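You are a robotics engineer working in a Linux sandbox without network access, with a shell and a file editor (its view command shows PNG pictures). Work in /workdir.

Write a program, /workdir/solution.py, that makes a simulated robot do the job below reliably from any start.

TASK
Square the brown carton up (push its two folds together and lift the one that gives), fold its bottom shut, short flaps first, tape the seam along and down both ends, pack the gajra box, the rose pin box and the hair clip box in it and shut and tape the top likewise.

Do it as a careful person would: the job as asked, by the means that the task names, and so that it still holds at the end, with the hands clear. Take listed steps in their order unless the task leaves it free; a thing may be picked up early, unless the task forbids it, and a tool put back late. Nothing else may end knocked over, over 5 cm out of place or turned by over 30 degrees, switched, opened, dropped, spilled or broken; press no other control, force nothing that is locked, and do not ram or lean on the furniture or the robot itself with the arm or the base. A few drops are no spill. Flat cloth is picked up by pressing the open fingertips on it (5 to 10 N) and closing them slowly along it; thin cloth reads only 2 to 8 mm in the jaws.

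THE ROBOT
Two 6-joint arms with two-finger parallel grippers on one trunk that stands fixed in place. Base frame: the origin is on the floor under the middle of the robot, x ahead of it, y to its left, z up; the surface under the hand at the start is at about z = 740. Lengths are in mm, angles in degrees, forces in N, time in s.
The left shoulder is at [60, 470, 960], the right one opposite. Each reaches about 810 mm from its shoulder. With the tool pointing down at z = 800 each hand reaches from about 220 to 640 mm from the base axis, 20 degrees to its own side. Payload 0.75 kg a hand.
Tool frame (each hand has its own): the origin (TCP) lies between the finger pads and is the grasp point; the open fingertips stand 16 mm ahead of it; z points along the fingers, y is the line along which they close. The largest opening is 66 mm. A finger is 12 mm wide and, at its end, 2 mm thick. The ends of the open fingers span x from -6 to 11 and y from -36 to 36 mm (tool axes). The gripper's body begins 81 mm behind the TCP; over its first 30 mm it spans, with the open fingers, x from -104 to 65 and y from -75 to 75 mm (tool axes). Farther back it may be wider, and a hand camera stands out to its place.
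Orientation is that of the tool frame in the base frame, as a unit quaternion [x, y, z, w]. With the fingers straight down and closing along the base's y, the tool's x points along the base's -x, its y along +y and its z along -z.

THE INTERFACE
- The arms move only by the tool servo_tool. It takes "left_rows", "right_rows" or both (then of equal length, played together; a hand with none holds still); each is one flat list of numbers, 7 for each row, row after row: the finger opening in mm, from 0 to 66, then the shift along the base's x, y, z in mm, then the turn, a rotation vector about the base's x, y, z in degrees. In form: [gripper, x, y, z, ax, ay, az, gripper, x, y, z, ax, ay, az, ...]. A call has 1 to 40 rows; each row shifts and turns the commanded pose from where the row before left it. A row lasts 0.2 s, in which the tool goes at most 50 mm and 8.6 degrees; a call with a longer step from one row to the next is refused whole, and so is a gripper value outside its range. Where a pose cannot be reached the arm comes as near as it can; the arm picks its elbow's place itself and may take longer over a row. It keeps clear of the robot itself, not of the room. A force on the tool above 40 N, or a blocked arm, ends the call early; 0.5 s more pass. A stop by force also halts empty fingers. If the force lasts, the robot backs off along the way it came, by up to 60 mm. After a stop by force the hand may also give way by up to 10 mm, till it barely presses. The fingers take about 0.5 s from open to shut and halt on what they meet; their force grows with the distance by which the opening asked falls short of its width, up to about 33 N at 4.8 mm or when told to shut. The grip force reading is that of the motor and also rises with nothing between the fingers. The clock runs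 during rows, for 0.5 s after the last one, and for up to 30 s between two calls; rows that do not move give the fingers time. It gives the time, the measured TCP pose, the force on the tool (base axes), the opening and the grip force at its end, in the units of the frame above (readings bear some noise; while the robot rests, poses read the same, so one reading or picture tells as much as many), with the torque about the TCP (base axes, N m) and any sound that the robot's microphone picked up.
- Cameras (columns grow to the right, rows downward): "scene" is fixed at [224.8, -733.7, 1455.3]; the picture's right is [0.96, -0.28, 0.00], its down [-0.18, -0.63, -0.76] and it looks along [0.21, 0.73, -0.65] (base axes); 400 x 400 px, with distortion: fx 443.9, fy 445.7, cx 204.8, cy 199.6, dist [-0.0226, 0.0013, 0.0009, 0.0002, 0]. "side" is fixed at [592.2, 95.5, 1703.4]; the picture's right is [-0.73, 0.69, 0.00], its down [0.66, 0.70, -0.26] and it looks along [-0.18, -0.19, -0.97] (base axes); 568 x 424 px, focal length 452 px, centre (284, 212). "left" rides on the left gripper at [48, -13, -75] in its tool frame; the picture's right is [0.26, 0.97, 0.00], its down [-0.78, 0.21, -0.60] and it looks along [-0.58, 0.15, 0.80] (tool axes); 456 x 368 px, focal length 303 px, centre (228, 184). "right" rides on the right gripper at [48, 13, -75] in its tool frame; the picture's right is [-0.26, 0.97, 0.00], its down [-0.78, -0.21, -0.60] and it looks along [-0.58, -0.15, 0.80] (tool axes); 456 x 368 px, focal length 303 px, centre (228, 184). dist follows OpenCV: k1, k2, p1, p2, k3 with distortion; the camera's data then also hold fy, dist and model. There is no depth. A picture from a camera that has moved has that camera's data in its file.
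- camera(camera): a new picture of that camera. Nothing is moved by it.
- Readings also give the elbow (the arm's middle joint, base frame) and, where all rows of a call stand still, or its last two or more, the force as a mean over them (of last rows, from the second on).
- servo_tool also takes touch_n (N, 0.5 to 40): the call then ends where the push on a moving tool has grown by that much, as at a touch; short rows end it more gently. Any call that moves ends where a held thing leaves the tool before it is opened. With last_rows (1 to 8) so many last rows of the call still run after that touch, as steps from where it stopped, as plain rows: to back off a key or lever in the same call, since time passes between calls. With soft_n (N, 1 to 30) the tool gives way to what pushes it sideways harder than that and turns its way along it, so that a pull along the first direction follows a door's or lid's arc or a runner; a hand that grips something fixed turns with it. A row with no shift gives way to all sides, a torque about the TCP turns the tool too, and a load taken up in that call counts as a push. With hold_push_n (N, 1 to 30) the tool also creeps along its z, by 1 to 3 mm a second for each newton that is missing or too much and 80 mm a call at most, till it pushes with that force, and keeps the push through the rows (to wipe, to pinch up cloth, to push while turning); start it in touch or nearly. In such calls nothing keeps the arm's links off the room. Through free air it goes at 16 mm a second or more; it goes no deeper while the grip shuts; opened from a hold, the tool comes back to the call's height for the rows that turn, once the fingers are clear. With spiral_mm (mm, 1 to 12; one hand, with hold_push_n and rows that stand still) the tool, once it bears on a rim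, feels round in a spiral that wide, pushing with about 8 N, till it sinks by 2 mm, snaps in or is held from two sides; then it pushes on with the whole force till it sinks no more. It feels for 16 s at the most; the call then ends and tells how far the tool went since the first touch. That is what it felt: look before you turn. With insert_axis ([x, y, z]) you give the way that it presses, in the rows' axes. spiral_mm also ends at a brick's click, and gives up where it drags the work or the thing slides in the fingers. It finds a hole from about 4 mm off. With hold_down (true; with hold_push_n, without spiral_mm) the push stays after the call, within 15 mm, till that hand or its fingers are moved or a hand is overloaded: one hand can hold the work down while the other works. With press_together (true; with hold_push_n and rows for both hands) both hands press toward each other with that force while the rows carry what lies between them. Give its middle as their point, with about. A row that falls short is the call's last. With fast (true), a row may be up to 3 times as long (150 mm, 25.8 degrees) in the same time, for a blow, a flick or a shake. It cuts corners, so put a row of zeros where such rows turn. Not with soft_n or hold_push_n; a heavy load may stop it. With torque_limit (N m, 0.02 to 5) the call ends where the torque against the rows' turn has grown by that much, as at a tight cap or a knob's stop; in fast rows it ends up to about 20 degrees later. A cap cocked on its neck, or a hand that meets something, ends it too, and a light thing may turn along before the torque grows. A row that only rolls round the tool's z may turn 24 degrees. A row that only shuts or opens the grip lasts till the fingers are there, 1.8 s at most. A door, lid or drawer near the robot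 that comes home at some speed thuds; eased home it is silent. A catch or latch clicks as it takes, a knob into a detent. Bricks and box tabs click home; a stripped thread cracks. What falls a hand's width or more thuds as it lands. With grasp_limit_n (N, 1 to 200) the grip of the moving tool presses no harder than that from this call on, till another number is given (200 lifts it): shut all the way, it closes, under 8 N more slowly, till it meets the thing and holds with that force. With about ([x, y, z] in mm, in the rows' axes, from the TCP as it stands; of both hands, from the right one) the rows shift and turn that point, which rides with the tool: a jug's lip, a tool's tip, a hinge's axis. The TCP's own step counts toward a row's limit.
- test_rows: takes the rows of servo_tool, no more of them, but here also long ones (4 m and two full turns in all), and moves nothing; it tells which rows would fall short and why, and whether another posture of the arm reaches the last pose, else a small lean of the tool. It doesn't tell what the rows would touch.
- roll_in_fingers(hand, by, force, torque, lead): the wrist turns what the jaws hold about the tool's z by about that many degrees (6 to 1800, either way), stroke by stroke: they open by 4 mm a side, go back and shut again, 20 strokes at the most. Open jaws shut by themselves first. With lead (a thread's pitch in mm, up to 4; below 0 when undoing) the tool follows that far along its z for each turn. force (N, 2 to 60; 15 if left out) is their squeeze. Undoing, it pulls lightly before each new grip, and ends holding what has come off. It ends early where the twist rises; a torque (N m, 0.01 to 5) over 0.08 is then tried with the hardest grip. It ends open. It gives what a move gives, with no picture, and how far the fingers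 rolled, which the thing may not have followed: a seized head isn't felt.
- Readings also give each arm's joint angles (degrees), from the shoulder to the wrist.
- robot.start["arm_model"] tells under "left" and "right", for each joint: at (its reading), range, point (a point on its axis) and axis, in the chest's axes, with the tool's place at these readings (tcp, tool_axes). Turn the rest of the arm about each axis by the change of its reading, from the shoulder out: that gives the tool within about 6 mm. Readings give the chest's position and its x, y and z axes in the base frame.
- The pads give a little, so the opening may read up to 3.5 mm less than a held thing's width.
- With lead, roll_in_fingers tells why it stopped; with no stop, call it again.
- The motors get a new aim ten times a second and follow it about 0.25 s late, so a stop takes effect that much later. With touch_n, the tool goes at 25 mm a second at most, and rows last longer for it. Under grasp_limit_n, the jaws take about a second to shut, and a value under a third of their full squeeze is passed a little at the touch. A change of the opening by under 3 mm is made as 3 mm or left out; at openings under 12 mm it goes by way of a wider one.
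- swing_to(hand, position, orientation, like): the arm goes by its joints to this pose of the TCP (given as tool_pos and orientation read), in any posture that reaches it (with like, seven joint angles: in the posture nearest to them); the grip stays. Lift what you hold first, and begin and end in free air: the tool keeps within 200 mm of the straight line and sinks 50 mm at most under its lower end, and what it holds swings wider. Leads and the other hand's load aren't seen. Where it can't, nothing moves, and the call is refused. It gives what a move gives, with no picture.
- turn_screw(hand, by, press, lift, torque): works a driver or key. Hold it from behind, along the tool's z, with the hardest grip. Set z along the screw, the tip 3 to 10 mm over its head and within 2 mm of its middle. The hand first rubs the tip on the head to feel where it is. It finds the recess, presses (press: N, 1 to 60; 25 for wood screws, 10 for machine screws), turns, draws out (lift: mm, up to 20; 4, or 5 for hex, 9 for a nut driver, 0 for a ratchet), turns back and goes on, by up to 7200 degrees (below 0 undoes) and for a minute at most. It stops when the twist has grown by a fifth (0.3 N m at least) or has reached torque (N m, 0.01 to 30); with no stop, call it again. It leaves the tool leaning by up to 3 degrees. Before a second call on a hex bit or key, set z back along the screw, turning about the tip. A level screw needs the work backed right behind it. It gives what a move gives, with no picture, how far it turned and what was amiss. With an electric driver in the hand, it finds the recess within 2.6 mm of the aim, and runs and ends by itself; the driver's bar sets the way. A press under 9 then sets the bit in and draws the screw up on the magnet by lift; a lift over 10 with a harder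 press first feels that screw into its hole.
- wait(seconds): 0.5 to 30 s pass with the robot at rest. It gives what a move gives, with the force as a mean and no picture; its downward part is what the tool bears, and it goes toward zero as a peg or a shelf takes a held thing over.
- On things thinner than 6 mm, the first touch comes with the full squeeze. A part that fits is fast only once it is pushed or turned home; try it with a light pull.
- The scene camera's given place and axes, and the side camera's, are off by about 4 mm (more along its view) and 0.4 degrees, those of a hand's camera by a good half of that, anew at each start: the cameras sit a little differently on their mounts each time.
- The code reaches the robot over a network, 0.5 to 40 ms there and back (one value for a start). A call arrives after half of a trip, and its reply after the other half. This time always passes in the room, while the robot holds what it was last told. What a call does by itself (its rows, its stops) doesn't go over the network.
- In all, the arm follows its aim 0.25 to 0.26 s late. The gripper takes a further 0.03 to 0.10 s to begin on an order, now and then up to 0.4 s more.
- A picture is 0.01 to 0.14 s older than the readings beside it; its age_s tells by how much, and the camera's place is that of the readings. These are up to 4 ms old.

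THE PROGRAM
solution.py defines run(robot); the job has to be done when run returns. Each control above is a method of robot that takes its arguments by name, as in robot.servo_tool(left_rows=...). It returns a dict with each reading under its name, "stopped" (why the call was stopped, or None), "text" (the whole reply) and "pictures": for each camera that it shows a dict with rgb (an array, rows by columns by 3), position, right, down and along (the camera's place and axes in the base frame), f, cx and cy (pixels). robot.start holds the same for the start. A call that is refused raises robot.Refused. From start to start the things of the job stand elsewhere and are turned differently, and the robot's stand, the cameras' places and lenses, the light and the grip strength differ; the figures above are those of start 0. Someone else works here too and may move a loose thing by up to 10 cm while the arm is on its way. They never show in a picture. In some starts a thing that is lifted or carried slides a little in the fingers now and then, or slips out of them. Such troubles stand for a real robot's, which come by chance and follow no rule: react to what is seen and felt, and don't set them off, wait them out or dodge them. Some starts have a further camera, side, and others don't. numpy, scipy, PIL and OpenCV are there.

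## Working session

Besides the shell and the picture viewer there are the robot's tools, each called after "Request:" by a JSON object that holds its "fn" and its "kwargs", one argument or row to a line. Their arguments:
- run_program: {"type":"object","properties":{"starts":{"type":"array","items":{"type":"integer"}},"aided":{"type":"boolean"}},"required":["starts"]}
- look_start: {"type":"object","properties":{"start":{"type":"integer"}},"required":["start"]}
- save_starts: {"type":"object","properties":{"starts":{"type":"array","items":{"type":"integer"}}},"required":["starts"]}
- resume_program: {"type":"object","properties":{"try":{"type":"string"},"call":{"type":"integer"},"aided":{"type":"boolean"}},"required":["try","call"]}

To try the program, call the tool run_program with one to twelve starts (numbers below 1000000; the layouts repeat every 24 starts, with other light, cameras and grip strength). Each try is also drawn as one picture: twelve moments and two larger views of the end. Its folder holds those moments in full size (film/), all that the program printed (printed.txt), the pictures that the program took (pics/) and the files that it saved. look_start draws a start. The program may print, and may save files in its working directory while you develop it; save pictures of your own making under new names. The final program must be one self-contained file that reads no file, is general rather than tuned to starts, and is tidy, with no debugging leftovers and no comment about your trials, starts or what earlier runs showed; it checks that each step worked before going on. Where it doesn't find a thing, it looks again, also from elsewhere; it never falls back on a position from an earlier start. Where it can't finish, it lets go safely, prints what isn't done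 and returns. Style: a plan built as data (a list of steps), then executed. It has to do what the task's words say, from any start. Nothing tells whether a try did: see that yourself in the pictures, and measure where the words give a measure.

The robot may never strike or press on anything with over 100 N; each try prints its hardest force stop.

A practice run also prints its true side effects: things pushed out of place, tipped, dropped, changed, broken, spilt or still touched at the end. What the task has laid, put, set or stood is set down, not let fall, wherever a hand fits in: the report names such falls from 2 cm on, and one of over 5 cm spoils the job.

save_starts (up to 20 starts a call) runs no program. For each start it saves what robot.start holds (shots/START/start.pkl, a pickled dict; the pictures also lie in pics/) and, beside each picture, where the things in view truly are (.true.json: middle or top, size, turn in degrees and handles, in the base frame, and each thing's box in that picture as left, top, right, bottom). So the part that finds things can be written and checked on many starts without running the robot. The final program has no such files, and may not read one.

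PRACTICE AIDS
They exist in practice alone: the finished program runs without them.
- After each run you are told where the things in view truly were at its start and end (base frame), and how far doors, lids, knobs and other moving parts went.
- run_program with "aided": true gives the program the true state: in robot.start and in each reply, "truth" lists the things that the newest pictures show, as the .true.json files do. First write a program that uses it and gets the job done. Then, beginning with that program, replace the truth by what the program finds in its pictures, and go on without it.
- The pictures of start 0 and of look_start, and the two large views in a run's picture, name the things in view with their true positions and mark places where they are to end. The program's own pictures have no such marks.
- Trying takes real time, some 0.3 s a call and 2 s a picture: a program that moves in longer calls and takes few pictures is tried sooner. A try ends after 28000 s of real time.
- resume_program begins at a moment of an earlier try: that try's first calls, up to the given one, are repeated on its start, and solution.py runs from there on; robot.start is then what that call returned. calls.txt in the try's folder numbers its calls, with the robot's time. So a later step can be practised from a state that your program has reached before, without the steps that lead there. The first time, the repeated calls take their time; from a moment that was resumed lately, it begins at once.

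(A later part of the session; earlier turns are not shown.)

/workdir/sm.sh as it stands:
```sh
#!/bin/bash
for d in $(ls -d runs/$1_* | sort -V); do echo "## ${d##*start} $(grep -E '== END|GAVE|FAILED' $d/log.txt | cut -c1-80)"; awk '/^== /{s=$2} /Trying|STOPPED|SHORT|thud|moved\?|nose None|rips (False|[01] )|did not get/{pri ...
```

```bash
cd /workdir && ls runs | tail -8 && ./sm.sh 124 && grep -E "roll_|stripes" runs/124_*/log.txt | cut -c1-220 | head -120
```

```text
123_start61
123_start62
124_start40
124_start49
124_start51
124_start53
124_start55
124_start62
## 40 !! FAILED RuntimeError('row 18 (row 18: joint 6 at its end (1 is at the shoulder
5: Trying to square the carton up: the carton did not open.
13: roll_wall -1 0 -8 1 rips 1 R g19
13: roll_top -91 96 0 rips 1 RS g19
13: roll_top -91 96 -12 rips 0 g19
13: roll_top -91 96 12 rips 0 g19
13: roll_top -91 96 -27 rips 0 g19
13: roll_top -91 96 27 rips 0 g19
13: Trying to shut and tape the bottom: the tape does not stick to the seam.
11: SHORT right row 18 (row 18: joint 6 at its end (1 is at the shoulder); short by 17.0 mm and 6.0 degrees)
## 49 
13: roll_wall -1 0 -8 1 rips 1 R g22
13: roll_wall 1 0 -5 3 rips 0 g25
## 51 
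13: roll_wall -1 0 -8 1 rips 1 R g22
## 53 
13: roll_wall -1 0 -8 1 rips 1 R g24
## 55 !! FAILED RuntimeError('the tape does not stick to the near wall') ['run:2341', 
13: roll_wall -1 0 -8 1 rips 1 R g23
13: Trying to shut and tape the bottom: the tape does not stick to the near wall.
13: roll_wall 1 0 -6 3 rips 0 g22
13: roll_wall 1 -12 -5 3 rips 1 R g23
## 62 !! FAILED RuntimeError('a long flap is still open') ['run:2341', 'execute:2155',
11: STOPPED stopped in row 11 (right hand): the force on the tool passed its limit at 40 N 
11: Trying to shut and tape the bottom: stopped in row 11 (right hand): the force on the tool passed its limit at 40 N 
runs/124_start40/log.txt:  roll_top -10 -92 0 rips 6 RRRRRR g19
runs/124_start40/log.txt:  roll_wall -1 0 -5 3 rips 3 RRR g19
runs/124_start40/log.txt:  roll_wall -1 0 -8 1 rips 1 R g19
runs/124_start40/log.txt:  roll_top -91 96 0 rips 1 RS g19
runs/124_start40/log.txt:  roll_top -91 96 -12 rips 0  g19
runs/124_start40/log.txt:  roll_top -91 96 12 rips 0  g19
runs/124_start40/log.txt:  roll_top -91 96 -27 rips 0  g19
runs/124_start40/log.txt:  roll_top -91 96 27 rips 0  g19
runs/124_start49/log.txt:  roll_top -10 -92 0 rips 5 RRRRR g22
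runs/124_start49/log.txt:  roll_wall -1 0 -5 3 rips 3 RRR g22
runs/124_start49/log.txt:  roll_wall -1 0 -8 1 rips 1 R g22
runs/124_start49/log.txt:  roll_top -91 96 0 rips 10 RRRRRRRRRR g22
runs/124_start49/log.txt:  roll_wall 1 0 -5 3 rips 0  g25
runs/124_start49/log.txt:  roll_wall 1 -12 -5 3 rips 3 RRR g25
runs/124_start49/log.txt:  stripes [88, 75, 79, 81, 85, 87, 84, 77, 67, 64] [117, 104, 103] [30, 27, 23]
runs/124_start51/log.txt:  roll_top -10 -92 0 rips 5 RRRRR g22
runs/124_start51/log.txt:  roll_wall -1 0 -5 3 rips 3 RRR g22
runs/124_start51/log.txt:  roll_wall -1 0 -8 1 rips 1 R g22
runs/124_start51/log.txt:  roll_top -91 96 0 rips 10 RRRRRRRRRR g22
runs/124_start51/log.txt:  roll_wall 1 0 -5 3 rips 3 RRR g22
runs/124_start51/log.txt:  stripes [76, 74, 73, 70, 64, 61, 63, 67, 70, 71] [211, 225, 238] [47, 41, 39]
runs/124_start53/log.txt:  roll_top -10 -92 0 rips 5 RRRRR g22
runs/124_start53/log.txt:  roll_wall -1 0 -5 3 rips 3 RRR g24
runs/124_start53/log.txt:  roll_wall -1 0 -8 1 rips 1 R g24
runs/124_start53/log.txt:  roll_top -91 96 0 rips 10 RRRRRRRRRR g22
runs/124_start53/log.txt:  roll_wall 1 0 -5 3 rips 3 RRR g24
runs/124_start53/log.txt:  stripes [83, 82, 83, 84, 83, 83, 82, 83, 83, 85] [100, 87, 75] [38, 39, 44]
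runs/124_start55/log.txt:  roll_top -10 -92 0 rips 5 RRRRR g22
runs/124_start55/log.txt:  roll_wall -1 0 -5 3 rips 3 RRR g23
runs/124_start55/log.txt:  roll_wall -1 0 -8 1 rips 1 R g23
runs/124_start55/log.txt:  roll_top -91 96 0 rips 10 RRRRRRRRRR g22
runs/124_start55/log.txt:  roll_wall 1 0 -5 3 rips 2 RR g25
runs/124_start55/log.txt:  roll_wall 1 0 3 3 rips None  g22
runs/124_start55/log.txt:  roll_wall 1 0 -6 3 rips None  g25
runs/124_start55/log.txt:  roll_wall 1 -12 -5 3 rips None  g25
runs/124_start55/log.txt:  roll_wall 1 -12 -14 3 rips None  g25
runs/124_start55/log.txt:  roll_wall 1 -12 -23 3 rips None  g25
runs/124_start55/log.txt:  roll_wall 1 12 -5 3 rips None  g25
runs/124_start55/log.txt:  roll_wall 1 12 -14 3 rips None  g25
runs/124_start55/log.txt:  roll_wall 1 12 -23 3 rips None  g25
runs/124_start55/log.txt:  roll_wall 1 0 -5 3 rips 2 RR g22
runs/124_start55/log.txt:  roll_wall 1 0 3 3 rips None  g22
runs/124_start55/log.txt:  roll_wall 1 0 -6 3 rips 0  g22
runs/124_start55/log.txt:  roll_wall 1 -12 -5 3 rips 1 R g23
runs/124_start55/log.txt:  roll_wall 1 -12 3 3 rips None  g22
runs/124_start55/log.txt:  roll_wall 1 -12 -6 3 rips None  g22
runs/124_start55/log.txt:  roll_wall 1 12 -5 3 rips None  g22
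runs/124_start55/log.txt:  roll_wall 1 12 -14 3 rips None  g22
runs/124_start55/log.txt:  roll_wall 1 12 -23 3 rips None  g22
```

```bash
cd /workdir && wc -l src/*.py && grep -n "def \|^class " src/job.py
```

```text
   334 src/core.py
   178 src/dev.py
   350 src/eyes.py
    10 src/head.py
  1088 src/job.py
    48 src/main.py
   121 src/moves.py
   218 src/shapes.py
  2347 total
10:class Job:
11:    def __init__(self, robot):
23:    def obstacles(self, *without):
28:    def other_arm(self, hand):
32:    def must(self, **move):
36:    def glide(self, hand, stops, opening, push):
41:    def go(self, hand, way, without=(), load=None):
50:    def is_resting(self, hand):
53:    def rest(self, *hands):
58:    def back_off(self, hand, distance, opening=None):
61:    def pinch(self, hand, surely=True):
66:    def pick(self, hand, options, what, *without):
72:    def release(self, hand, opening):
76:    def withdraw(self, hand):
93:    def let_go(self):
102:    def look_about(self):
114:    def find(self, name, search, views=None):
121:    def find_box(self, name, views=None):
130:    def find_gun(self, views=None):
134:    def find_carton(self, *keys, hands=()):
136:        def search(views):
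146:    def find_flaps(self):
155:    def confirm(self, thing):
161:    def take_stock(self, views):
180:    def survey(self):
184:    def look_round(self, hand, target):
203:    def calibrate(self):
224:    def squeeze_spot(self):
228:    def fold_spot(self, y=-165):
232:    def pack_spot(self):
235:    def square_spot(self):
238:    def seam_spot(self):
242:    def work_area(self):
249:    def grips(self, box, depth=20):
256:    def pull_closer(self, box):
274:    def take_box(self, hand, name, choices):
301:    def put_box(self, hand, box, grip):
309:    def is_free(self, box, blocks, gap):
315:    def parking(self, box, grip):
326:    def clear_table(self):
348:    def find_stance(self):
359:    def slide_flat(self):
383:    def squeeze_open(self):
394:        def stop(angle, force, roll, pitch):
398:        def lifter(angle, force, height=0):
402:        def squeeze(*arc, rest=1):
409:        def gives_way(crease):
443:    def stand_up(self):
470:    def bend_square(self):
508:    def carry(self, goal, held, lift=14):
521:    def hold_right_flap(self, goal, height):
536:    def bring_to(self, goal):
547:    def fold_short_flap(self, side):
554:        def at(R, angle, radius, tilt, gap, opening=None):
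577:    def shut_long_flaps(self):
590:        def side(angle, opening=0, back=0, force=3):
595:        def pusher(angle, force=0, off=0):
600:        def straddle(height, across, force):
603:        def bend_both():
647:    def is_taped(self):
650:    def free_spot(self):
654:    def handle_gun(self, gun, options):
656:        def approach(way):
659:        def rated(cost, way, first, second):
676:    def hoists(self, gun):
678:        def raised(gun, angle, up, *grip):
689:    def drags(self, gun):
699:    def fetch_gun(self):
709:    def lift_gun(self):
722:    def carry_gun(self, tip, R):
726:    def turning(self):
734:    def take_gun(self):
747:    def put_gun(self):
759:    def roller(self, along, height, lean, aside=0, skew=0, swing=0, push=0):
767:    def comfort(self, places, **pose):
773:    def aim_gun(self, find):
787:    def roll(self, *places, step=12, **pose):
791:    def roll_top(self, first, last, aside):
813:    def roll_wall(self, end, aside, start, rips):
822:        def press(along, height, force):
840:    def tape_wall(self, end, aside):
852:    def until_taped(self, part, least, stroke):
860:    def tack_seam(self):
880:    def tape_seam(self):
889:    def end_taping(self):
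902:    def look_at_wall(self, side, turn):
917:    def check_tape(self):
921:        def is_bare(place):
941:    def push_aside(self):
943:        def beside(carton, gap):
963:    def turn_over(self):
974:                def at(gap, force, z, angle, f=0):
993:    def bend_left_flap(self, tilts, stroke, leave):
1006:    def open_flap(self):
1019:    def raise_flap(self):
1032:    def hand_over(self, name):
1057:    def pack(self, name, slot):
1084:    def packing_grips(self, box):
```

```bash
cd /workdir && sed -n 1,250p src/job.py
```

```text
# ---------------------------------------------------------------- the job

SEAM_YAW, FOLD_YAW = 162.0, 150.0
HANDLE_GRIPS = [(abs(tilt) / 12 + abs(side) / 4, roll, tilt, side)
                for roll, tilt, side in product((0, 180), (0, 25, -25, 45, -45), (0, 15, -15, 30, -30))]
CARTON_AREA, BOX_AREA = ((230, 600), (-450, 130)), ((190, 800), (-600, 330))


class Job:
    def __init__(self, robot):
        self.rig = Rig(robot)
        self.eyes = Eyes(self.rig)
        self.rests = {hand: self.eyes.out_of_view(hand) for hand in HANDS}
        self.carton = self.gun = self.leaflet = None
        self.boxes, self.packed, self.furniture = {}, [], []
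        self.front = self.edge = self.gun_home = self.gun_hold = self.doubted = None
        self.held, self.taped, self.gaps = {}, set(), []
        self.attempt = self.aside = 0

    # ------------------------------------------------------------ moving

    def obstacles(self, *without):
        things = [self.carton, self.gun, self.leaflet, *self.boxes.values()]
        return self.furniture + [block for thing in things if thing and not any(thing is other for other in without)
                                 for block in thing.blocks()]

    def other_arm(self, hand):
        other = HANDS[hand == "left"]
        return arm_blocks(other, self.rig.q[other])

    def must(self, **move):
        if not self.rig.move(**move):
            raise Trouble(self.rig.stop.split(";")[0])

    def glide(self, hand, stops, opening, push):
        """Takes a hand by its joints through these postures."""
        path = joint_path(hand, [self.rig.q[hand]] + stops)
        self.must(**{hand: [Way(*chain(hand, q)[:2], opening, push) for q in path]}, step=45, turn=8, rest=1, free=0.7)

    def go(self, hand, way, without=(), load=None):
        """Takes a hand through free air to a waypoint, round what is known to be in the way."""
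        opening = self.rig.goal[hand].grip if way.grip is None else way.grip
        if self.rig.q[hand][4] < 0:
            self.rig.swing(hand, self.rig.q[hand] * vec(1, 1, 1, 0, 0, 0) + vec(0, -20, 0, 0, 40, 0))
        first, last = self.rig.q[hand], joints(hand, way.tip, way.R)
        stops = route(hand, first, last, self.obstacles(*without) + self.other_arm(hand), opening, load)
        self.glide(hand, stops[1:], opening, way.push)

    def is_resting(self, hand):
        return np.linalg.norm(self.rig.goal[hand].tip - self.rests[hand].tip) < 20

    def rest(self, *hands):
        for hand in hands or HANDS:
            if not self.is_resting(hand):
                self.go(hand, self.rests[hand])

    def back_off(self, hand, distance, opening=None):
        self.rig.shift(hand, -self.rig.goal[hand].R[:, 2] * distance, opening, step=15)

    def pinch(self, hand, surely=True):
        self.rig.grip(hand, 0)
        if surely and not 1 < self.rig.width(hand) < 9:
            raise Trouble("the fingers did not get the card")

    def pick(self, hand, options, what, *without):
        found = choose(hand, options, self.obstacles(*without) + self.other_arm(hand))
        if found is None:
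            raise Trouble(f"the {hand} hand cannot get at {what}")
        return found

    def release(self, hand, opening):
        self.held.pop(hand, None)
        self.rig.move(**{hand: self.rig.goal[hand].shifted(0, opening)}, rest=3, options={"grasp_limit_n": 200})

    def withdraw(self, hand):
        """Takes a hand away from whatever it touches, and puts back what it carries."""
        rig, load = self.rig, self.held.get(hand)
        if np.linalg.norm(rig.pose(hand)[0] - self.rests[hand].tip) < 30 and not load:
            return self.release(hand, 66)
        if load and rig.width(hand) > 12:
            rig.shift(hand, Z * np.clip(965 - rig.goal[hand].tip[2], 70, 200), step=12)
            if isinstance(load[0], Gun):
                self.put_gun()
            else:
                self.put_box(hand, *load)
        else:
            away = Z if rig.goal[hand].push[2] < -14 else -rig.goal[hand].R[:, 2]
            self.release(hand, min(rig.width(hand) + 25, 66))
            rig.move(**{hand: [rig.goal[hand].shifted(away * 80 + Z * up) for up in (0, 30)]}, step=15)
        self.rest(hand)

    def let_go(self):
        for hand in ("right", "left", "right", "left"):
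            try:
                self.withdraw(hand)
            except (Trouble, self.rig.robot.Refused) as trouble:
                print(f"The {hand} hand did not get clear: {trouble}.")

    # ------------------------------------------------------------ looking

    def look_about(self):
        """Swings the resting arms, to see with their cameras and past them."""
        views, free = [], [hand for hand in HANDS if self.is_resting(hand)]
        for turn in (-20, 20):
            for hand in free:
                self.glide(hand, [vec(25 - 10 * MIRROR[hand] + turn, -22, 105, 0, 100, 0)], 66, np.zeros(3))
                views.append(self.eyes.view(hand))
            views += self.eyes.views()
        for hand in free:
            self.rest(hand)
        return views

    def find(self, name, search, views=None):
        """What a search finds in the fixed cameras' pictures, or else from elsewhere."""
        found = search(views or self.eyes.views()) or search(self.look_about())
        if not found:
            raise Trouble(f"the {name} is not to be seen")
        return found

    def find_box(self, name, views=None):
        """Looks for a box near where it was or, at first, left of the carton; failing that, anywhere."""
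        last = self.boxes.get(name)
        guesses = [Box(0, 0, yaw, name, last.size if last else BOXES[name]) for yaw in (0, 45, 90, 135)]
        near = last.at()[:2, None] + (-130, 130) if last else (BOX_AREA[0], (self.carton.y + 150, 330))
        self.boxes[name] = self.find(name, lambda views: self.eyes.search(views, guesses, near)
                                     or self.eyes.search(views, guesses, BOX_AREA), views)
        return self.boxes[name]

    def find_gun(self, views=None):
        self.gun = self.find("tape gun", lambda views: self.eyes.find_gun(views, (0, 90, 180) if self.gun_home else (0,)), views)
        return self.gun

    def find_carton(self, *keys, hands=()):
        """Fits the carton near where it should be, or else anywhere on the table."""
        def search(views):
            found = self.eyes.refine(views, self.carton, POSE + keys, 12)
            if found and found.apart(self.carton) < 40:
                return found
            guesses = [replace(self.carton, x=0, y=0, yaw=self.carton.yaw + turn) for turn in (0, -35, 35)]
            return self.eyes.search(views, guesses, CARTON_AREA, POSE + keys)

        self.carton = self.find("carton", search, self.eyes.views() + [self.eyes.view(hand) for hand in hands])
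        return self.carton

    def find_flaps(self):
        """Sees how far the long flaps are folded in. Unless the pictures clearly say otherwise, they are as thought."""
        match, keys = Match(self.eyes.views(), self.carton, 110), POSE + ("left", "right")
        guesses = [replace(self.carton, left=left, right=right) for left, right in product((0, 45, 90), repeat=2)]
        other = match.climb(max((match.climb(guess, 8, 2) for guess in guesses), key=match.score), 8, keys=keys)
        same = match.climb(self.carton, 8)
        self.carton = other if match.score(other) > match.score(same) + 3000 else same
        return self.carton

    def confirm(self, thing):
        """Makes sure that nobody has moved a thing while the hands were on their way to it."""
        if not (self.doubted and self.doubted.apart(thing) < 6) and self.eyes.has_moved(thing):
            self.doubted = replace(thing)
            raise Trouble("something has been moved")

    def take_stock(self, views):
        """Finds all things and the table's edges."""
        eyes = self.eyes
        self.leaflet = eyes.find_leaflet(views)
        eyes.set_decoys(views, self.leaflet.faces())
        guesses = [Carton(0, 0, yaw) for yaw in (-120, -90, -60)]
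        self.carton = self.find("flat carton", lambda views: eyes.search(views, guesses, CARTON_AREA), views)
        self.carton.yaw = wrap(self.carton.yaw + 90, 180) - 90
        self.find_gun(views)
        leftmost = max(self.find_box(name, views).y for name in BOXES)
        things = (self.carton, self.gun, *self.boxes.values())
        self.edge = eyes.find_edge(views, 90, np.arange(leftmost + 20, 360, 2), np.arange(-760, -320, 5), things[:1])
        self.front = -eyes.find_edge(views, 180, np.arange(-350, -198, 2), np.arange(20, 760, 5) - self.edge, things, 5)
        self.furniture = [Block((self.front + 400, self.edge - 600, TABLE - 50), np.eye(3), (800, 1200, 100)),
                          Block((20, 0, 780), np.eye(3), (320, 1200, 120))]
        next_table = [quad(vec(self.front + x, self.edge - y, TABLE), X * 50, Y * 50)
                      for x, y in product(range(50, 600, 100), (860, 960, 1060))]
        eyes.set_decoys(views, self.leaflet.faces(), next_table)

    def survey(self):
        self.rest()
        self.take_stock(self.eyes.views())

    def look_round(self, hand, target):
        """Pictures of a place from four postures of an arm that differ as much as may be."""
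        options, taken = [], [vec(55, 20, 70, 0, 90, 55)]
        for roll, tilt, turn in product(range(0, 360, 30), (0, 25, 50), (0, -35, 35)):
            R = leaning(rot(Z, turn) @ level(target - SHOULDER[hand]), tilt) @ rot(Z, roll)
            way, sight = viewpoint(hand, target, R, 330), R @ SIGHT[hand]
            q = joints(hand, way.tip, R)
            if way.tip[2] > 840 and sight[2] < -0.6 and abs(q[3]) < 125 and ease(hand, [way], self.obstacles()) > 18:
                options.append(q)
        for _ in range(4):
            taken.append(max(options, key=lambda q: min(np.linalg.norm((q - p) * vec(1, 1, 1, 1, 1.5, 0.5)) for p in taken)))
        views = []
        for q in sorted(taken[1:], key=lambda q: q[5]):
            self.go(hand, Way(*chain(hand, q)[:2], 66))
            self.rig.move(**{hand: self.rig.goal[hand]}, free=0.1)
            views.append(self.eyes.view(hand))
        self.rest(hand)
        return views

    def calibrate(self):
        """The hands are not quite where they read, nor the cameras where they are said to be."""
        near = sorted(self.boxes.values(), key=lambda box: box.x)[:2]
        targets = {"left": (near[0].at() + near[1].at() + self.carton.at(-120)) / 3, "right": self.carton.at(-30)}
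        close = [view for hand in HANDS for view in self.look_round(hand, targets[hand])]
        views, still = self.eyes.views(), []
        for thing in (self.carton, *self.boxes.values()):
            now = self.eyes.refine(views, thing)
            if now and now.apart(thing) < 8:
                still.append(now)
            elif thing is self.carton:
                self.eyes.first = []
                self.take_stock(views)
                raise Trouble("the carton was moved")
        self.eyes.calibrate(self.eyes.first + close + views, still)
        self.eyes.first = []
        self.take_stock(views)
        self.eyes.learn_background(views, self.carton)

    # ------------------------------------------------------------ where the work is done

    def squeeze_spot(self):
        x = min(max(420, self.front + 100), self.leaflet.x - 135)
        return Carton(x, min(self.gun.y + 305, self.edge - 385), -84)

    def fold_spot(self, y=-165):
        y = min(max(y, self.gun.y + 265), self.edge - 275)
        return Carton(min(max(370, self.front + 105), self.leaflet.x - 160), y, FOLD_YAW, "bottom up", 90)

    def pack_spot(self):
        return replace(self.fold_spot(), y=max(self.gun.y + 190, -235), yaw=SEAM_YAW, stance="upright")

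    def square_spot(self):
        return Carton(self.fold_spot().x + 10, min(-120, self.edge - 260), -90, "bottom up", self.carton.shear + 6)

    def seam_spot(self):
        x = min(max(376 if self.packed else 350, self.front + 108), self.leaflet.x - 172)
        return Carton(x, min(-25, self.edge - 185), SEAM_YAW - max(x - 365, 0) / 8, "bottom up", 90)

    def work_area(self):
        flat, seam = self.squeeze_spot(), self.seam_spot()
        return [self.carton.block(0, 0, TABLE, (360, 250, 50)), flat.block(0, 0, TABLE, (360, 250, 50)),
                flat.block(-235, 0, TABLE, (140, 110, 50)), seam.block(0, 0, TABLE, (250, 190, 50))]

    # ------------------------------------------------------------ the small boxes

    def grips(self, box, depth=20):
        for turn, tilt, along, side in product((0, 180), (0, 15, 30, 42, -15), (0, -15), (0, -10, 10)):
```

```bash
cd /workdir && sed -n 505,942p src/job.py
```

```text
        self.carry(self.fold_spot(), held)
        self.rest("right")

    def carry(self, goal, held, lift=14):
        """Takes the pinched carton to a place, either way round, and lets go."""
        pose, options = carried(held, (self.carton.at(), rot(Z, self.carton.yaw))), []
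        for turn in wrap(goal.yaw - self.carton.yaw + vec(0, 180)):
            ways = [pose(self.carton.at() + (goal.at() - self.carton.at()) * f + Z * lift,
                         rot(Z, self.carton.yaw + turn * f)) for f in np.linspace(0, 1, 5)]
            ways.append(ways[-1].shifted(-Z * (lift + 1)))
            options.append((abs(turn) / 10, ways, ways))
        self.must(right=self.pick("right", options, "the carton's next place", self.carton), step=10, turn=4, rest=1)
        self.release("right", 45)
        self.back_off("right", 100)
        self.carton = replace(self.carton, x=goal.x, y=goal.y, yaw=goal.yaw)

    def hold_right_flap(self, goal, height):
        """Pinches the right long flap from above, down to this height over its crease, ready to carry it to a place."""
        carton, options = self.carton, []
        hinge, out = carton.hinge("right")
        for roll in (1, -1):
            way = Way(hinge + out * CARD / 2 + Z * height, tool(-Z, out * roll), 45)
            last = carried(way, (carton.at(), rot(Z, carton.yaw)))(goal.at(), rot(Z, goal.yaw))
            options.append((0, [way.shifted(Z * (92 - height), 45), way, last], way))
        way = self.pick("right", options, "the long flap", carton)
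        self.go("right", way.shifted(Z * (92 - height), 45))
        self.confirm(carton)
        self.must(right=way, step=12)
        self.pinch("right")
        return way

    def bring_to(self, goal):
        """Slides the standing carton to a place."""
        for attempt in range(3):
            if self.find_carton().apart(goal) < 25:
                return
            self.carry(goal, self.hold_right_flap(goal, 22), 4 if self.packed else 12)
            self.rest("right")
        raise Trouble("the carton does not get to its place")

    # ------------------------------------------------------------ the flaps

    def fold_short_flap(self, side):
        """Bends the flap in by its top, then opens the fingers so that the outer one presses it past flat."""
        self.bring_to(self.pack_spot() if self.packed else self.fold_spot())
        carton = self.carton
        hinge, out = carton.hinge(side)
        axis = np.cross(out, Z)

        def at(R, angle, radius, tilt, gap, opening=None):
            bent, tilted, share = rot(axis, angle), rot(axis, tilt), min(angle / 30, 1)
            tip = hinge - R[:, 0] * 22 + bent @ (Z * radius + out * CARD) - tilted @ out * gap / 2 - Z * 5 * share
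            return Way(tip, tilted @ R, gap if opening is None else opening, -Z * 4 * share)

        bending = [(angle, 42, angle, CARD, 0) for angle in (15, 30, 45, 55)]
        pressing = [(57, 42, 53, 14), (60, 42, 50, 18), (63, 42, 43, 26), (66, 41, 35, 34), (69, 40, 27, 46),
                    (90, 37, 22, 46), (100, 35, 10, 46), (110, 35, 0, 46), (120, 38, 0, 46), (132, 44, 0, 46)]
        leaving = [(90, 36, 0, 46), (50, 75, 0, 46), (20, 115, 0, 46)]
        rolls = [tool(-Z, out * roll) for roll in (1, -1)]
        R = self.pick("right", [(0, [at(R, *step) for step in bending + pressing + leaving], R) for R in rolls],
                      "a short flap", carton)
        start = at(R, 0, 42, 0, CARD, 55)
        self.go("right", start.shifted(Z * 50, 55))
        self.confirm(carton)
        self.must(right=start, step=12)
        self.pinch("right", surely=self.attempt < 2)
        self.rig.move(right=[at(R, *step) for step in bending], step=4, turn=4, rest=1)
        self.must(right=[at(R, *step) for step in pressing], step=4, turn=4, rest=15)
        self.must(right=[at(R, *step).shifted(0) for step in leaving], step=10)
        setattr(self.carton, side, 70)
        self.rest("right")

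    def shut_long_flaps(self):
        """The right hand holds the short flaps down while the left one bends its long flap over them. Then the right
        hand pushes the other one shut, and the left one ends up holding both."""
        rig, fresh = self.rig, self.carton.right < 25
        if self.is_taped():
            return
        if fresh:
            self.bring_to(self.seam_spot())
        carton = self.carton if fresh else self.find_flaps()
        hinge, o = carton.hinge("left")
        t, middle = az(carton.yaw), carton.at(z=hinge[2])
        R = tool(-Z * cos(60) - t * sin(60), o)

        def side(angle, opening=0, back=0, force=3):
            bent, share = rot(np.cross(o, Z), angle), np.clip(angle / 30, 0, 1)
            tip = hinge + bent @ (t * 55 + Z * 32 + o * CARD / 2 - R[:, 2] * back) - Z * 3 * share
            return Way(tip, rot(np.cross(o, Z), max(angle, -12)) @ R, opening, -Z * force * share - o * max(force - 3, 0))

        def pusher(angle, force=0, off=0):
            normal = -o * cos(angle) + Z * sin(angle)
            tip = middle - o * WIDTH / 2 - t * 3 + (Z * cos(angle) + o * sin(angle)) * 50 + normal * (7 + off)
            return Way(tip, leaning(o, 35) @ HALF_TURN, 66, -normal * force)

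        def straddle(height, across, force):
            return Way(middle + t * 78 + Z * (4 + height) + o * across, leaning(-t, 28), 66, -Z * force)

        def bend_both():
            presser = Way(middle - o * 10 - Z * 20, leaning(o, 15) @ HALF_TURN, 66)
            above = presser.shifted(-presser.R[:, 2] * 105, 66)
            self.go("right", above)
            self.go("left", side(carton.left, 44, 68).shifted(Z * 35, 44))
            self.confirm(carton)
            self.must(left=side(carton.left, 44, 68), step=10)
            self.must(right=presser, left=side(carton.left, 44), step=10, rest=1)
            if abs(carton.left) > 15:
                self.must(left=[side(angle, 24) for angle in np.linspace(carton.left, 0, 5)], step=5, turn=4)
            self.pinch("left")
            carton.left = 15
            self.must(left=[side(angle) for angle in (0, 10, 20, 30, 40, 52)], step=5, turn=4, rest=1)
            self.must(right=[above, pusher(0, 0, 30).shifted(Z * 50), pusher(0, 0, 25)], step=15)
            self.must(right=[pusher(0), pusher(0, 6), pusher(20, 8), pusher(35, 9)],
                      left=[side(52), side(52, force=7), side(52, force=8)], step=6)
            carton.right = 45
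            self.must(right=[pusher(45, 9), pusher(60, 10), pusher(78, 11), pusher(93, 12)],
                      left=[side(38, force=force) for force in (8, 7, 5, 3)], step=6, turn=4, rest=2)
            self.must(left=[side(46), side(54)], step=5, turn=4, rest=8)
            rig.move(left=side(50, 22, force=0), rest=2)
            self.must(left=[side(48, 22, 70, 0).shifted(Z * up) for up in (6, 56)], step=14)

        if fresh:
            bend_both()
        else:
            self.go("right", pusher(93, 0, 75).shifted(-o * 12, 66))
            self.must(right=[pusher(93, 0, 30).shifted(-o * 12), pusher(93, 12)], step=6, rest=2)
            self.go("left", straddle(90, 50, 0))
        self.must(left=[straddle(90, 50, 0), straddle(58, 50, 0)], step=14)
        self.must(left=[straddle(54, 26, 2), straddle(43, 14, 4), straddle(32, 3, 6), straddle(17, -3, 9),
                        straddle(0, -2, 13), straddle(0, 0, 15)], step=6, rest=2)
        self.must(right=[pusher(93, 0, 40).shifted(-o * 20), pusher(93, 0, 90).shifted(-o * 130)], step=15)
        self.carton = replace(carton, near=90, far=90, left=90, right=90)
        self.rest("right")
        seen = self.find_flaps()
        if min(seen.left, seen.right) < 50:
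            self.carton.right = 45
            raise Trouble("a long flap is still open")
        self.carton = replace(seen, left=90, right=90)
        self.find_carton()

    # ------------------------------------------------------------ the tape

    def is_taped(self):
        return self.taped >= set(self.carton.tape())

    def free_spot(self):
        """The middle of the table's bare part."""
        return vec(self.front + 185, min(self.edge - 525, -305), TABLE)

    def handle_gun(self, gun, options):
        """Grips the fallen gun and moves it, by the easiest of (cost, grip, first part, second part) options."""
        def approach(way):
            return way.shifted(-way.R[:, 2] * 70, 60)

        def rated(cost, way, first, second):
            ways = [approach(way), way, *first]
            cost -= 4 * min(clearance(ways, self.leaflet.blocks()) - 10, 0) + min(margin("right", [approach(second[-1])]), 0) / 2
            return cost, ways, (way, first, second)

        way, first, second = self.pick("right", [rated(*option) for option in options], "the fallen gun", gun, self.leaflet)
        self.go("right", approach(way))
        self.must(right=way, step=6, rest=1)
        self.rig.move(right=way.shifted(0, 0), rest=7, options={"grasp_limit_n": 20})
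        if self.rig.width("right") > 14:
            self.must(right=first, step=12, turn=4)
            self.glide("right", [joints("right", second[0].tip, second[0].R)], 0, GUN_WEIGHT)
            self.must(right=second, step=10, turn=4, rest=2)
        self.release("right", 60)
        self.back_off("right", 80)
        self.rest("right")

    def hoists(self, gun):
        """Ways to lift the gun by its handle's end, so that it hangs in the fingers, and to lay it in its place."""
        def raised(gun, angle, up, *grip):
            pad = gun.at(141 - 266 * cos(angle), -18 * cos(gun.roll), TABLE + 29 + up + 266 * sin(angle))
            return handle_grip(pad, gun.yaw, *grip)

        for cost, roll, tilt, side in HANDLE_GRIPS:
            lift = [with_gun(raised(gun, angle, up, roll, max(tilt * share, angle / 2 - 45), side * share))
                    for angle, share, up in ((25, 1, 0), (55, 0.7, 0), (85, 0.4, 0), (85, 0.4, 45))]
            lay = [with_gun(raised(self.gun_home, angle, up, roll + gun.roll, angle / 2.5))
                   for angle, up in ((85, 50), (82, 6), (68, 4), (50, 0), (25, 0), (0, 4))]
            yield cost + 3 * (roll != gun.roll), raised(gun, 0, 0, roll, tilt, side), lift, lay

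    def drags(self, gun):
        """Ways to drag the gun to the bare part of the table, and to tip it over there if it stands on its tape."""
        shift = self.free_spot() - Y * 40 - gun.at(-20)
        for along, (cost, roll, tilt, side) in product((-95, -76, -120), HANDLE_GRIPS):
            pad = gun.point(along, -18, 0)
            way = handle_grip(pad, gun.yaw, roll, tilt, side)
            last = handle_grip(pad + shift + Z * 4, gun.yaw, roll, tilt, side + 55 * (gun.roll == 90))
            path = [with_gun(step) for step in (way.shifted(Z * 12), way.shifted(shift + Z * 12), last)]
            yield 40 + cost + max(self.edge - 750 - pad[1], 0) / 3, way, path, path[-1:]

    def fetch_gun(self):
        """Sets the gun right where a fall has left it with the wrong side up, out of easy reach or at the table's end."""
        for attempt in range(5 if self.gun_home else 0):
            gun = self.find_gun()
            way = gun_grip(gun)
            handy = gun.at(-125)[1] > self.edge - 775 and ease("right", [way, way.shifted(Z * 40)], self.obstacles(gun)[1:])
            if handy and not gun.roll:
                return
            self.handle_gun(gun, [*self.drags(gun), *(self.hoists(gun) if handy and gun.roll == 180 else ())])

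    def lift_gun(self):
        """Grips the handle from above, the hand's small camera toward the nose, and lifts the gun."""
        gun = self.find_gun()
        way, self.gun_home = gun_grip(gun), self.gun_home or gun
        self.go("right", way.shifted(Z * 70, 55))
        self.confirm(gun)
        self.must(right=touch_down(way), step=10)
        self.rig.grip("right", 0, 5)
        if not 14 < self.rig.width("right") < 28 or gun.roll:
            raise Trouble("the fingers did not get the gun's handle")
        self.held["right"] = (gun,)
        self.must(right=with_gun(way.shifted(Z * 160)), step=12)

    def carry_gun(self, tip, R):
        gun = self.held["right"][0]
        self.go("right", Way(tip, R, 0, GUN_WEIGHT), [self.gun], in_hand(gun, gun_grip(gun)))

    def turning(self):
        """Postures, low over the bare part of the table, in which the right arm turns the gun nose down. The straight
        wrist lies between the middle two."""
        spot = (self.free_spot() - SHOULDER["right"])[:2]
        waist, out = azimuth(spot), (np.linalg.norm(spot) - 495) / 5.2
        return [vec(waist, out + 13, 96 - out, 0, 45, 0), vec(waist, out, 113 - out, 0, 21, 0),
                vec(waist, out, 113 - out, 0, -21, 0), vec(waist - 12, out + 6, 120 - out, -42, -66, 28)]

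    def take_gun(self):
        """Lifts the gun, turns it nose down and eases the grip for a moment, so that it hangs straight."""
        turning = self.turning()
        self.lift_gun()
        self.carry_gun(*chain("right", turning[0])[:2])
        self.glide("right", turning[1:2], 0, GUN_WEIGHT)
        self.rig.swing("right", turning[2], GUN_WEIGHT)
        self.glide("right", turning[3:], 0, GUN_WEIGHT)
        for squeeze in (12, 200):
            self.must(right=self.rig.goal["right"], rest=5, options={"grasp_limit_n": squeeze})
        if self.rig.width("right") < 12:
            raise Trouble("the gun has slipped out")

    def put_gun(self):
        way, turning = gun_grip(self.gun_home), self.turning()
        if self.rig.q["right"][4] < 0:
            self.glide("right", turning[:1:-1], 0, GUN_WEIGHT)
            self.rig.swing("right", turning[1], GUN_WEIGHT)
            self.glide("right", turning[:1], 0, GUN_WEIGHT)
        self.carry_gun(way.tip + Z * 160, way.R)
        self.must(right=[way.shifted(Z * 25, 0, GUN_WEIGHT), way.shifted(0, 0)], step=8, rest=2)
        self.release("right", 55)
        self.back_off("right", 80)
        self.rest("right")

    def roller(self, along, height, lean, aside=0, skew=0, swing=0, push=0):
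        """The waypoint that puts the gun's roller over the seam, along and above its middle. Skew turns the gun about
        the vertical, and swing turns its nose to the left about the seam."""
        carton, t = self.carton, az(self.carton.yaw)
        G = rot(t, -swing) @ rot(Z, skew) @ gun_axes(t, lean)
        place = carton.at(along, aside, carton.top() + height)
        return Way(place + G @ self.gun_hold.tip, G @ self.gun_hold.R, 0, GUN_WEIGHT + push)

    def comfort(self, places, **pose):
        """Up to 10 where the roller gets through these places with the arm off its limits and the gun off the things."""
        ways, gun = [self.roller(*place, **pose) for place in places], self.held["right"][0]
        room = clearance(ways, self.furniture + self.leaflet.blocks(), load=in_hand(gun, gun_grip(gun)))
        return min(margin("right", [self.rig.goal["right"].toward(ways[0], 0.3), *ways], self.rig.q["right"]), room - 4, 10)

    def aim_gun(self, find):
        """The gun pivots in the fingers, so where its roller is has to be seen."""
        for height in (45, 32, 32, 32):
            self.must(right=self.roller(-70, height, 15), step=12, turn=4, rest=1, free=0.7)
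            expected = Nose(*self.carton.at(-70)[:2], self.carton.yaw, self.carton.top() + height, 15)
            nose = find(expected)
            if nose and abs(nose.swing - nose.aside / 3.3) < 9:
                G, (tip, R) = replace(nose, swing=nose.aside / 3.3).axes(), self.rig.pose("right")
                self.gun_hold = Way(G.T @ (tip - nose.at(0, nose.aside, nose.z)), G.T @ R, self.rig.width("right"))
                if height < 40 and max(abs(nose.aside), abs(nose.z - expected.z)) < 8:
                    break
        if self.gun_hold.grip is None:
            raise Trouble("the gun's roller is not to be seen over the seam")

    def roll(self, *places, step=12, **pose):
        """Takes the roller through places given as along, height and lean."""
        self.must(right=[self.roller(*place, **pose) for place in places], step=step, turn=4, rest=1)

    def roll_top(self, first, last, aside):
        """Presses the roller on the seam and draws it along. The touch also tells how far the gun has slid in the
        fingers. Returns how often the tape unrolled."""
        rig, way = self.rig, np.sign(last - first)
        lean, height, touches = 12 + 11 * way, ROLLER, []
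        pose = max((dict(aside=aside, skew=skew, swing=swing) for skew in (0, 6, 12) for swing in (0, 4, 8, 12)),
                   key=lambda pose: min(self.comfort([(first, 36, 12), (first, 12, lean), (last, 12, lean), (last, 36, lean)], **pose), 5)
                   - pose["skew"] / 12 - pose["swing"] / 3)
        self.roll((first, 36, 12), **pose)
        rig.heard = ""
        for along in (first, first, *np.linspace(first, last, 1 + abs(last - first) // 20)):
            moving = along != first
            if moving and not rig.rips():
                last = first
                break
            self.roll((along, height, lean if moving else 12), step=6, push=az(self.carton.yaw) * 2 * way * moving - Z * 7.5, **pose)
            touches.append(height + rig.lag("right")[2])
            height += 0.7 * np.clip(rig.lag("right")[2], -10, 10)
        self.roll((last, 36, lean), **pose)
        self.gun_hold.tip[0] -= np.median(touches[2:]) - ROLLER
        return rig.rips()

    def roll_wall(self, end, aside, start, rips):
        """Presses the roller on a short wall, so far below its edge, and draws it down until the tape has unrolled so
        often. The gun gives way by prying the fingers open, which a twist of the hand makes up for.
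        Returns how often the tape did unroll, or None if the roller has ridden over the edge."""
        rig, out, offset = self.rig, az(self.carton.yaw) * end, np.zeros(3)
        poses = product((54, 60, 66, 72), (0, -6, 6, -12, 12)) if end > 0 else product((-12, -20, -28, -36), (9,))
        lean, swing = max(poses, key=lambda pose: abs(pose[0]) / 6 - abs(pose[1]) / 8 + self.comfort(
            [(end * 136, 36, pose[0]), (end * 136, -48, pose[0]), (end * 110, -48, pose[0])], swing=pose[1]))

        def press(along, height, force):
            way = self.roller(end * along, height, lean, aside, swing=swing, push=-out * force)
            twist = np.interp(rig.width("right") - self.gun_hold.grip, (0, 1, 2, 7), (0, 5, 9, 20)) + 0.6 * force
            self.must(right=Way(way.tip + offset, rot(np.cross(Z, out), twist) @ way.R, 0, way.push), step=6, turn=3, rest=1)
            miss = rig.pose("right")[0] - way.tip
            offset[:] = at_most(offset - 0.7 * (miss - out * (miss @ out)), 12)
            return miss @ out

        self.roll((end * 136, 36, lean), (end * 136, start, lean), aside=aside, swing=swing)
        press(124, start, 0)
        rig.heard, height, force, sunk = "", start, 0, False
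        while rig.rips() < rips and height > start - 48 and force < (10 if rig.rips() else 7.5) and not sunk:
            force += 0.3 if rig.rips() else max(0.5, 0.3 * (6 - force))
            height -= 6 if rig.rips() else 1
            sunk = press(116, height, force) < -20
        self.roll((end * 136, height, lean), (end * 136, 36, lean), step=8, aside=aside, swing=swing)
        return None if sunk else rig.rips()

    def tape_wall(self, end, aside):
        """Tapes down a short wall, beginning higher or lower until the tape runs from the edge for its full length."""
        start = -5
        for attempt in range(3):
            rips = self.roll_wall(end, aside, start, 3)
            if rips is not None and rips not in (1, 2):
                break
            start += -9 if rips is None else 8
        if end < 0 and (rips or 0) >= 3:
            self.roll_wall(end, aside, start - 3, 1)
        return rips or 0

    def until_taped(self, part, least, stroke):
        """Repeats a stroke, more to one side or the other, until the tape has unrolled often enough."""
        for aside in self.aside + vec(0, -12, 12, -27, 27)[:3 if "wall" in part else 5]:
            if part not in self.taped and stroke(aside) >= least:
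                self.aside, self.taped = aside, self.taped | {part}
        if part not in self.taped:
            raise Trouble(f"the tape does not stick to the {part}")

    def tack_seam(self):
        """Tapes a patch over the seam, so that the left hand can go over to holding the carton from the side."""
        if self.is_taped():
            return
        rig, find = self.rig, self.eyes.sight_along(self.carton)
        self.take_gun()
        self.gun_hold = Way(vec(-185, 33, -18), rot(Y, -8) @ DOWN @ HALF_TURN)
        ready = self.roller(-70, 60, 15)
        self.glide("right", [joints("right", ready.tip, ready.R, rig.q["right"])], 0, GUN_WEIGHT)
        self.aim_gun(find)
        self.aside = 0
        self.until_taped("patch", 4, lambda aside: self.roll_top(-10, -92, aside))
        self.roll((-145, 75, -5))
        self.must(left=rig.goal["left"].shifted(Z * 50), step=12)
        self.rest("left")
        hinge, o = self.find_carton().hinge("left")
        hold = Way(hinge + Z * CARD - o * 16, leaning(-o, 52), 50)
        self.go("left", hold.shifted(Z * 35, 50))
        self.must(left=[hold, hold.shifted(0, 50, -Z * 6), hold.shifted(0, 50, -Z * 18)], step=4, rest=2)

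    def tape_seam(self):
        if self.is_taped():
            return
        self.find_carton(hands=["left"])
        self.until_taped("far wall", 3, lambda aside: self.tape_wall(-1, aside))
        self.until_taped("seam", 10, lambda aside: self.roll_top(-91, 96, aside))
        self.until_taped("near wall", 3, lambda aside: self.tape_wall(1, aside))
        self.roll((0, 60, 15), swing=max((0, 8, 16), key=lambda swing: self.comfort([(0, 60, 15)], swing=swing)))

    def end_taping(self):
        if "right" in self.held:
            self.must(left=self.rig.goal["left"].shifted(Z * 60 + self.carton.hinge("left")[1] * 30), step=12)
            self.put_gun()
            self.rest("left")
        for tolerance in (36, 48, 70, 100):
            self.fetch_gun()
            if self.find_gun().apart(self.gun_home) < tolerance:
                return
            self.lift_gun()
            self.put_gun()
        raise Trouble("the gun does not get back to its place")

    def look_at_wall(self, side, turn):
        """Pictures of a short wall from the right hand's camera, from about so far round."""
        (hinge, out), options = self.carton.hinge(side), []
        for heading, rise, roll in product(range(-60, 61, 20), (35, 45, 55), range(0, 360, 30)):
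            sight = -rot(Z, heading) @ out * cos(rise) - Z * sin(rise)
            way = viewpoint("right", hinge - Z * 20, tool(sight, az(roll)) @ tool(SIGHT["right"], Y).T, 280)
            twist = np.abs(joints("right", way.tip, way.R)[[3, 5]]).sum()
            options.append((abs(heading - turn) / 5 + rise / 10 + twist / 30, [way, way.shifted(-Z * 15, 66)], way))
        way = choose("right", options, self.obstacles())
        if way is None:
            return []
        self.go("right", way)
        self.rig.move(right=self.rig.goal["right"], free=0.1)
        return [self.eyes.view("right")]

    def check_tape(self):
        """Looks for gaps in the tape, and once more from elsewhere if there seem to be any."""
        carton, views = self.find_carton(), self.eyes.views()

        def is_bare(place):
            stripes = [view.stripe(place, az(carton.yaw + 90)) for view in views
                       if place[2] == carton.top() or unit(view.origin - place) @ level(place - carton.at()) > 0.25]
            return max((stripe for stripe in stripes if stripe is not None), default=1) < 0.15

        for turn in (0, -50):
            views += self.look_at_wall("far", turn) + self.look_at_wall("near", -turn)
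            gaps = [part for part, places in carton.tape().items() if any(map(is_bare, places))]
            if not gaps:
                break
        self.rest("right")
        self.gaps += gaps
        self.taped -= {part for part in gaps if self.gaps.count(part) < 3}
        if not self.is_taped():
            raise Trouble("the tape has a gap on the " + " and the ".join(gaps))
        for part in gaps:
            print(f"Perhaps not done: the tape on the {part}.")

    # ------------------------------------------------------------ turning over and packing

    def push_aside(self):
        """Pushes the shut carton to the right, where both hands get at its long walls."""
```

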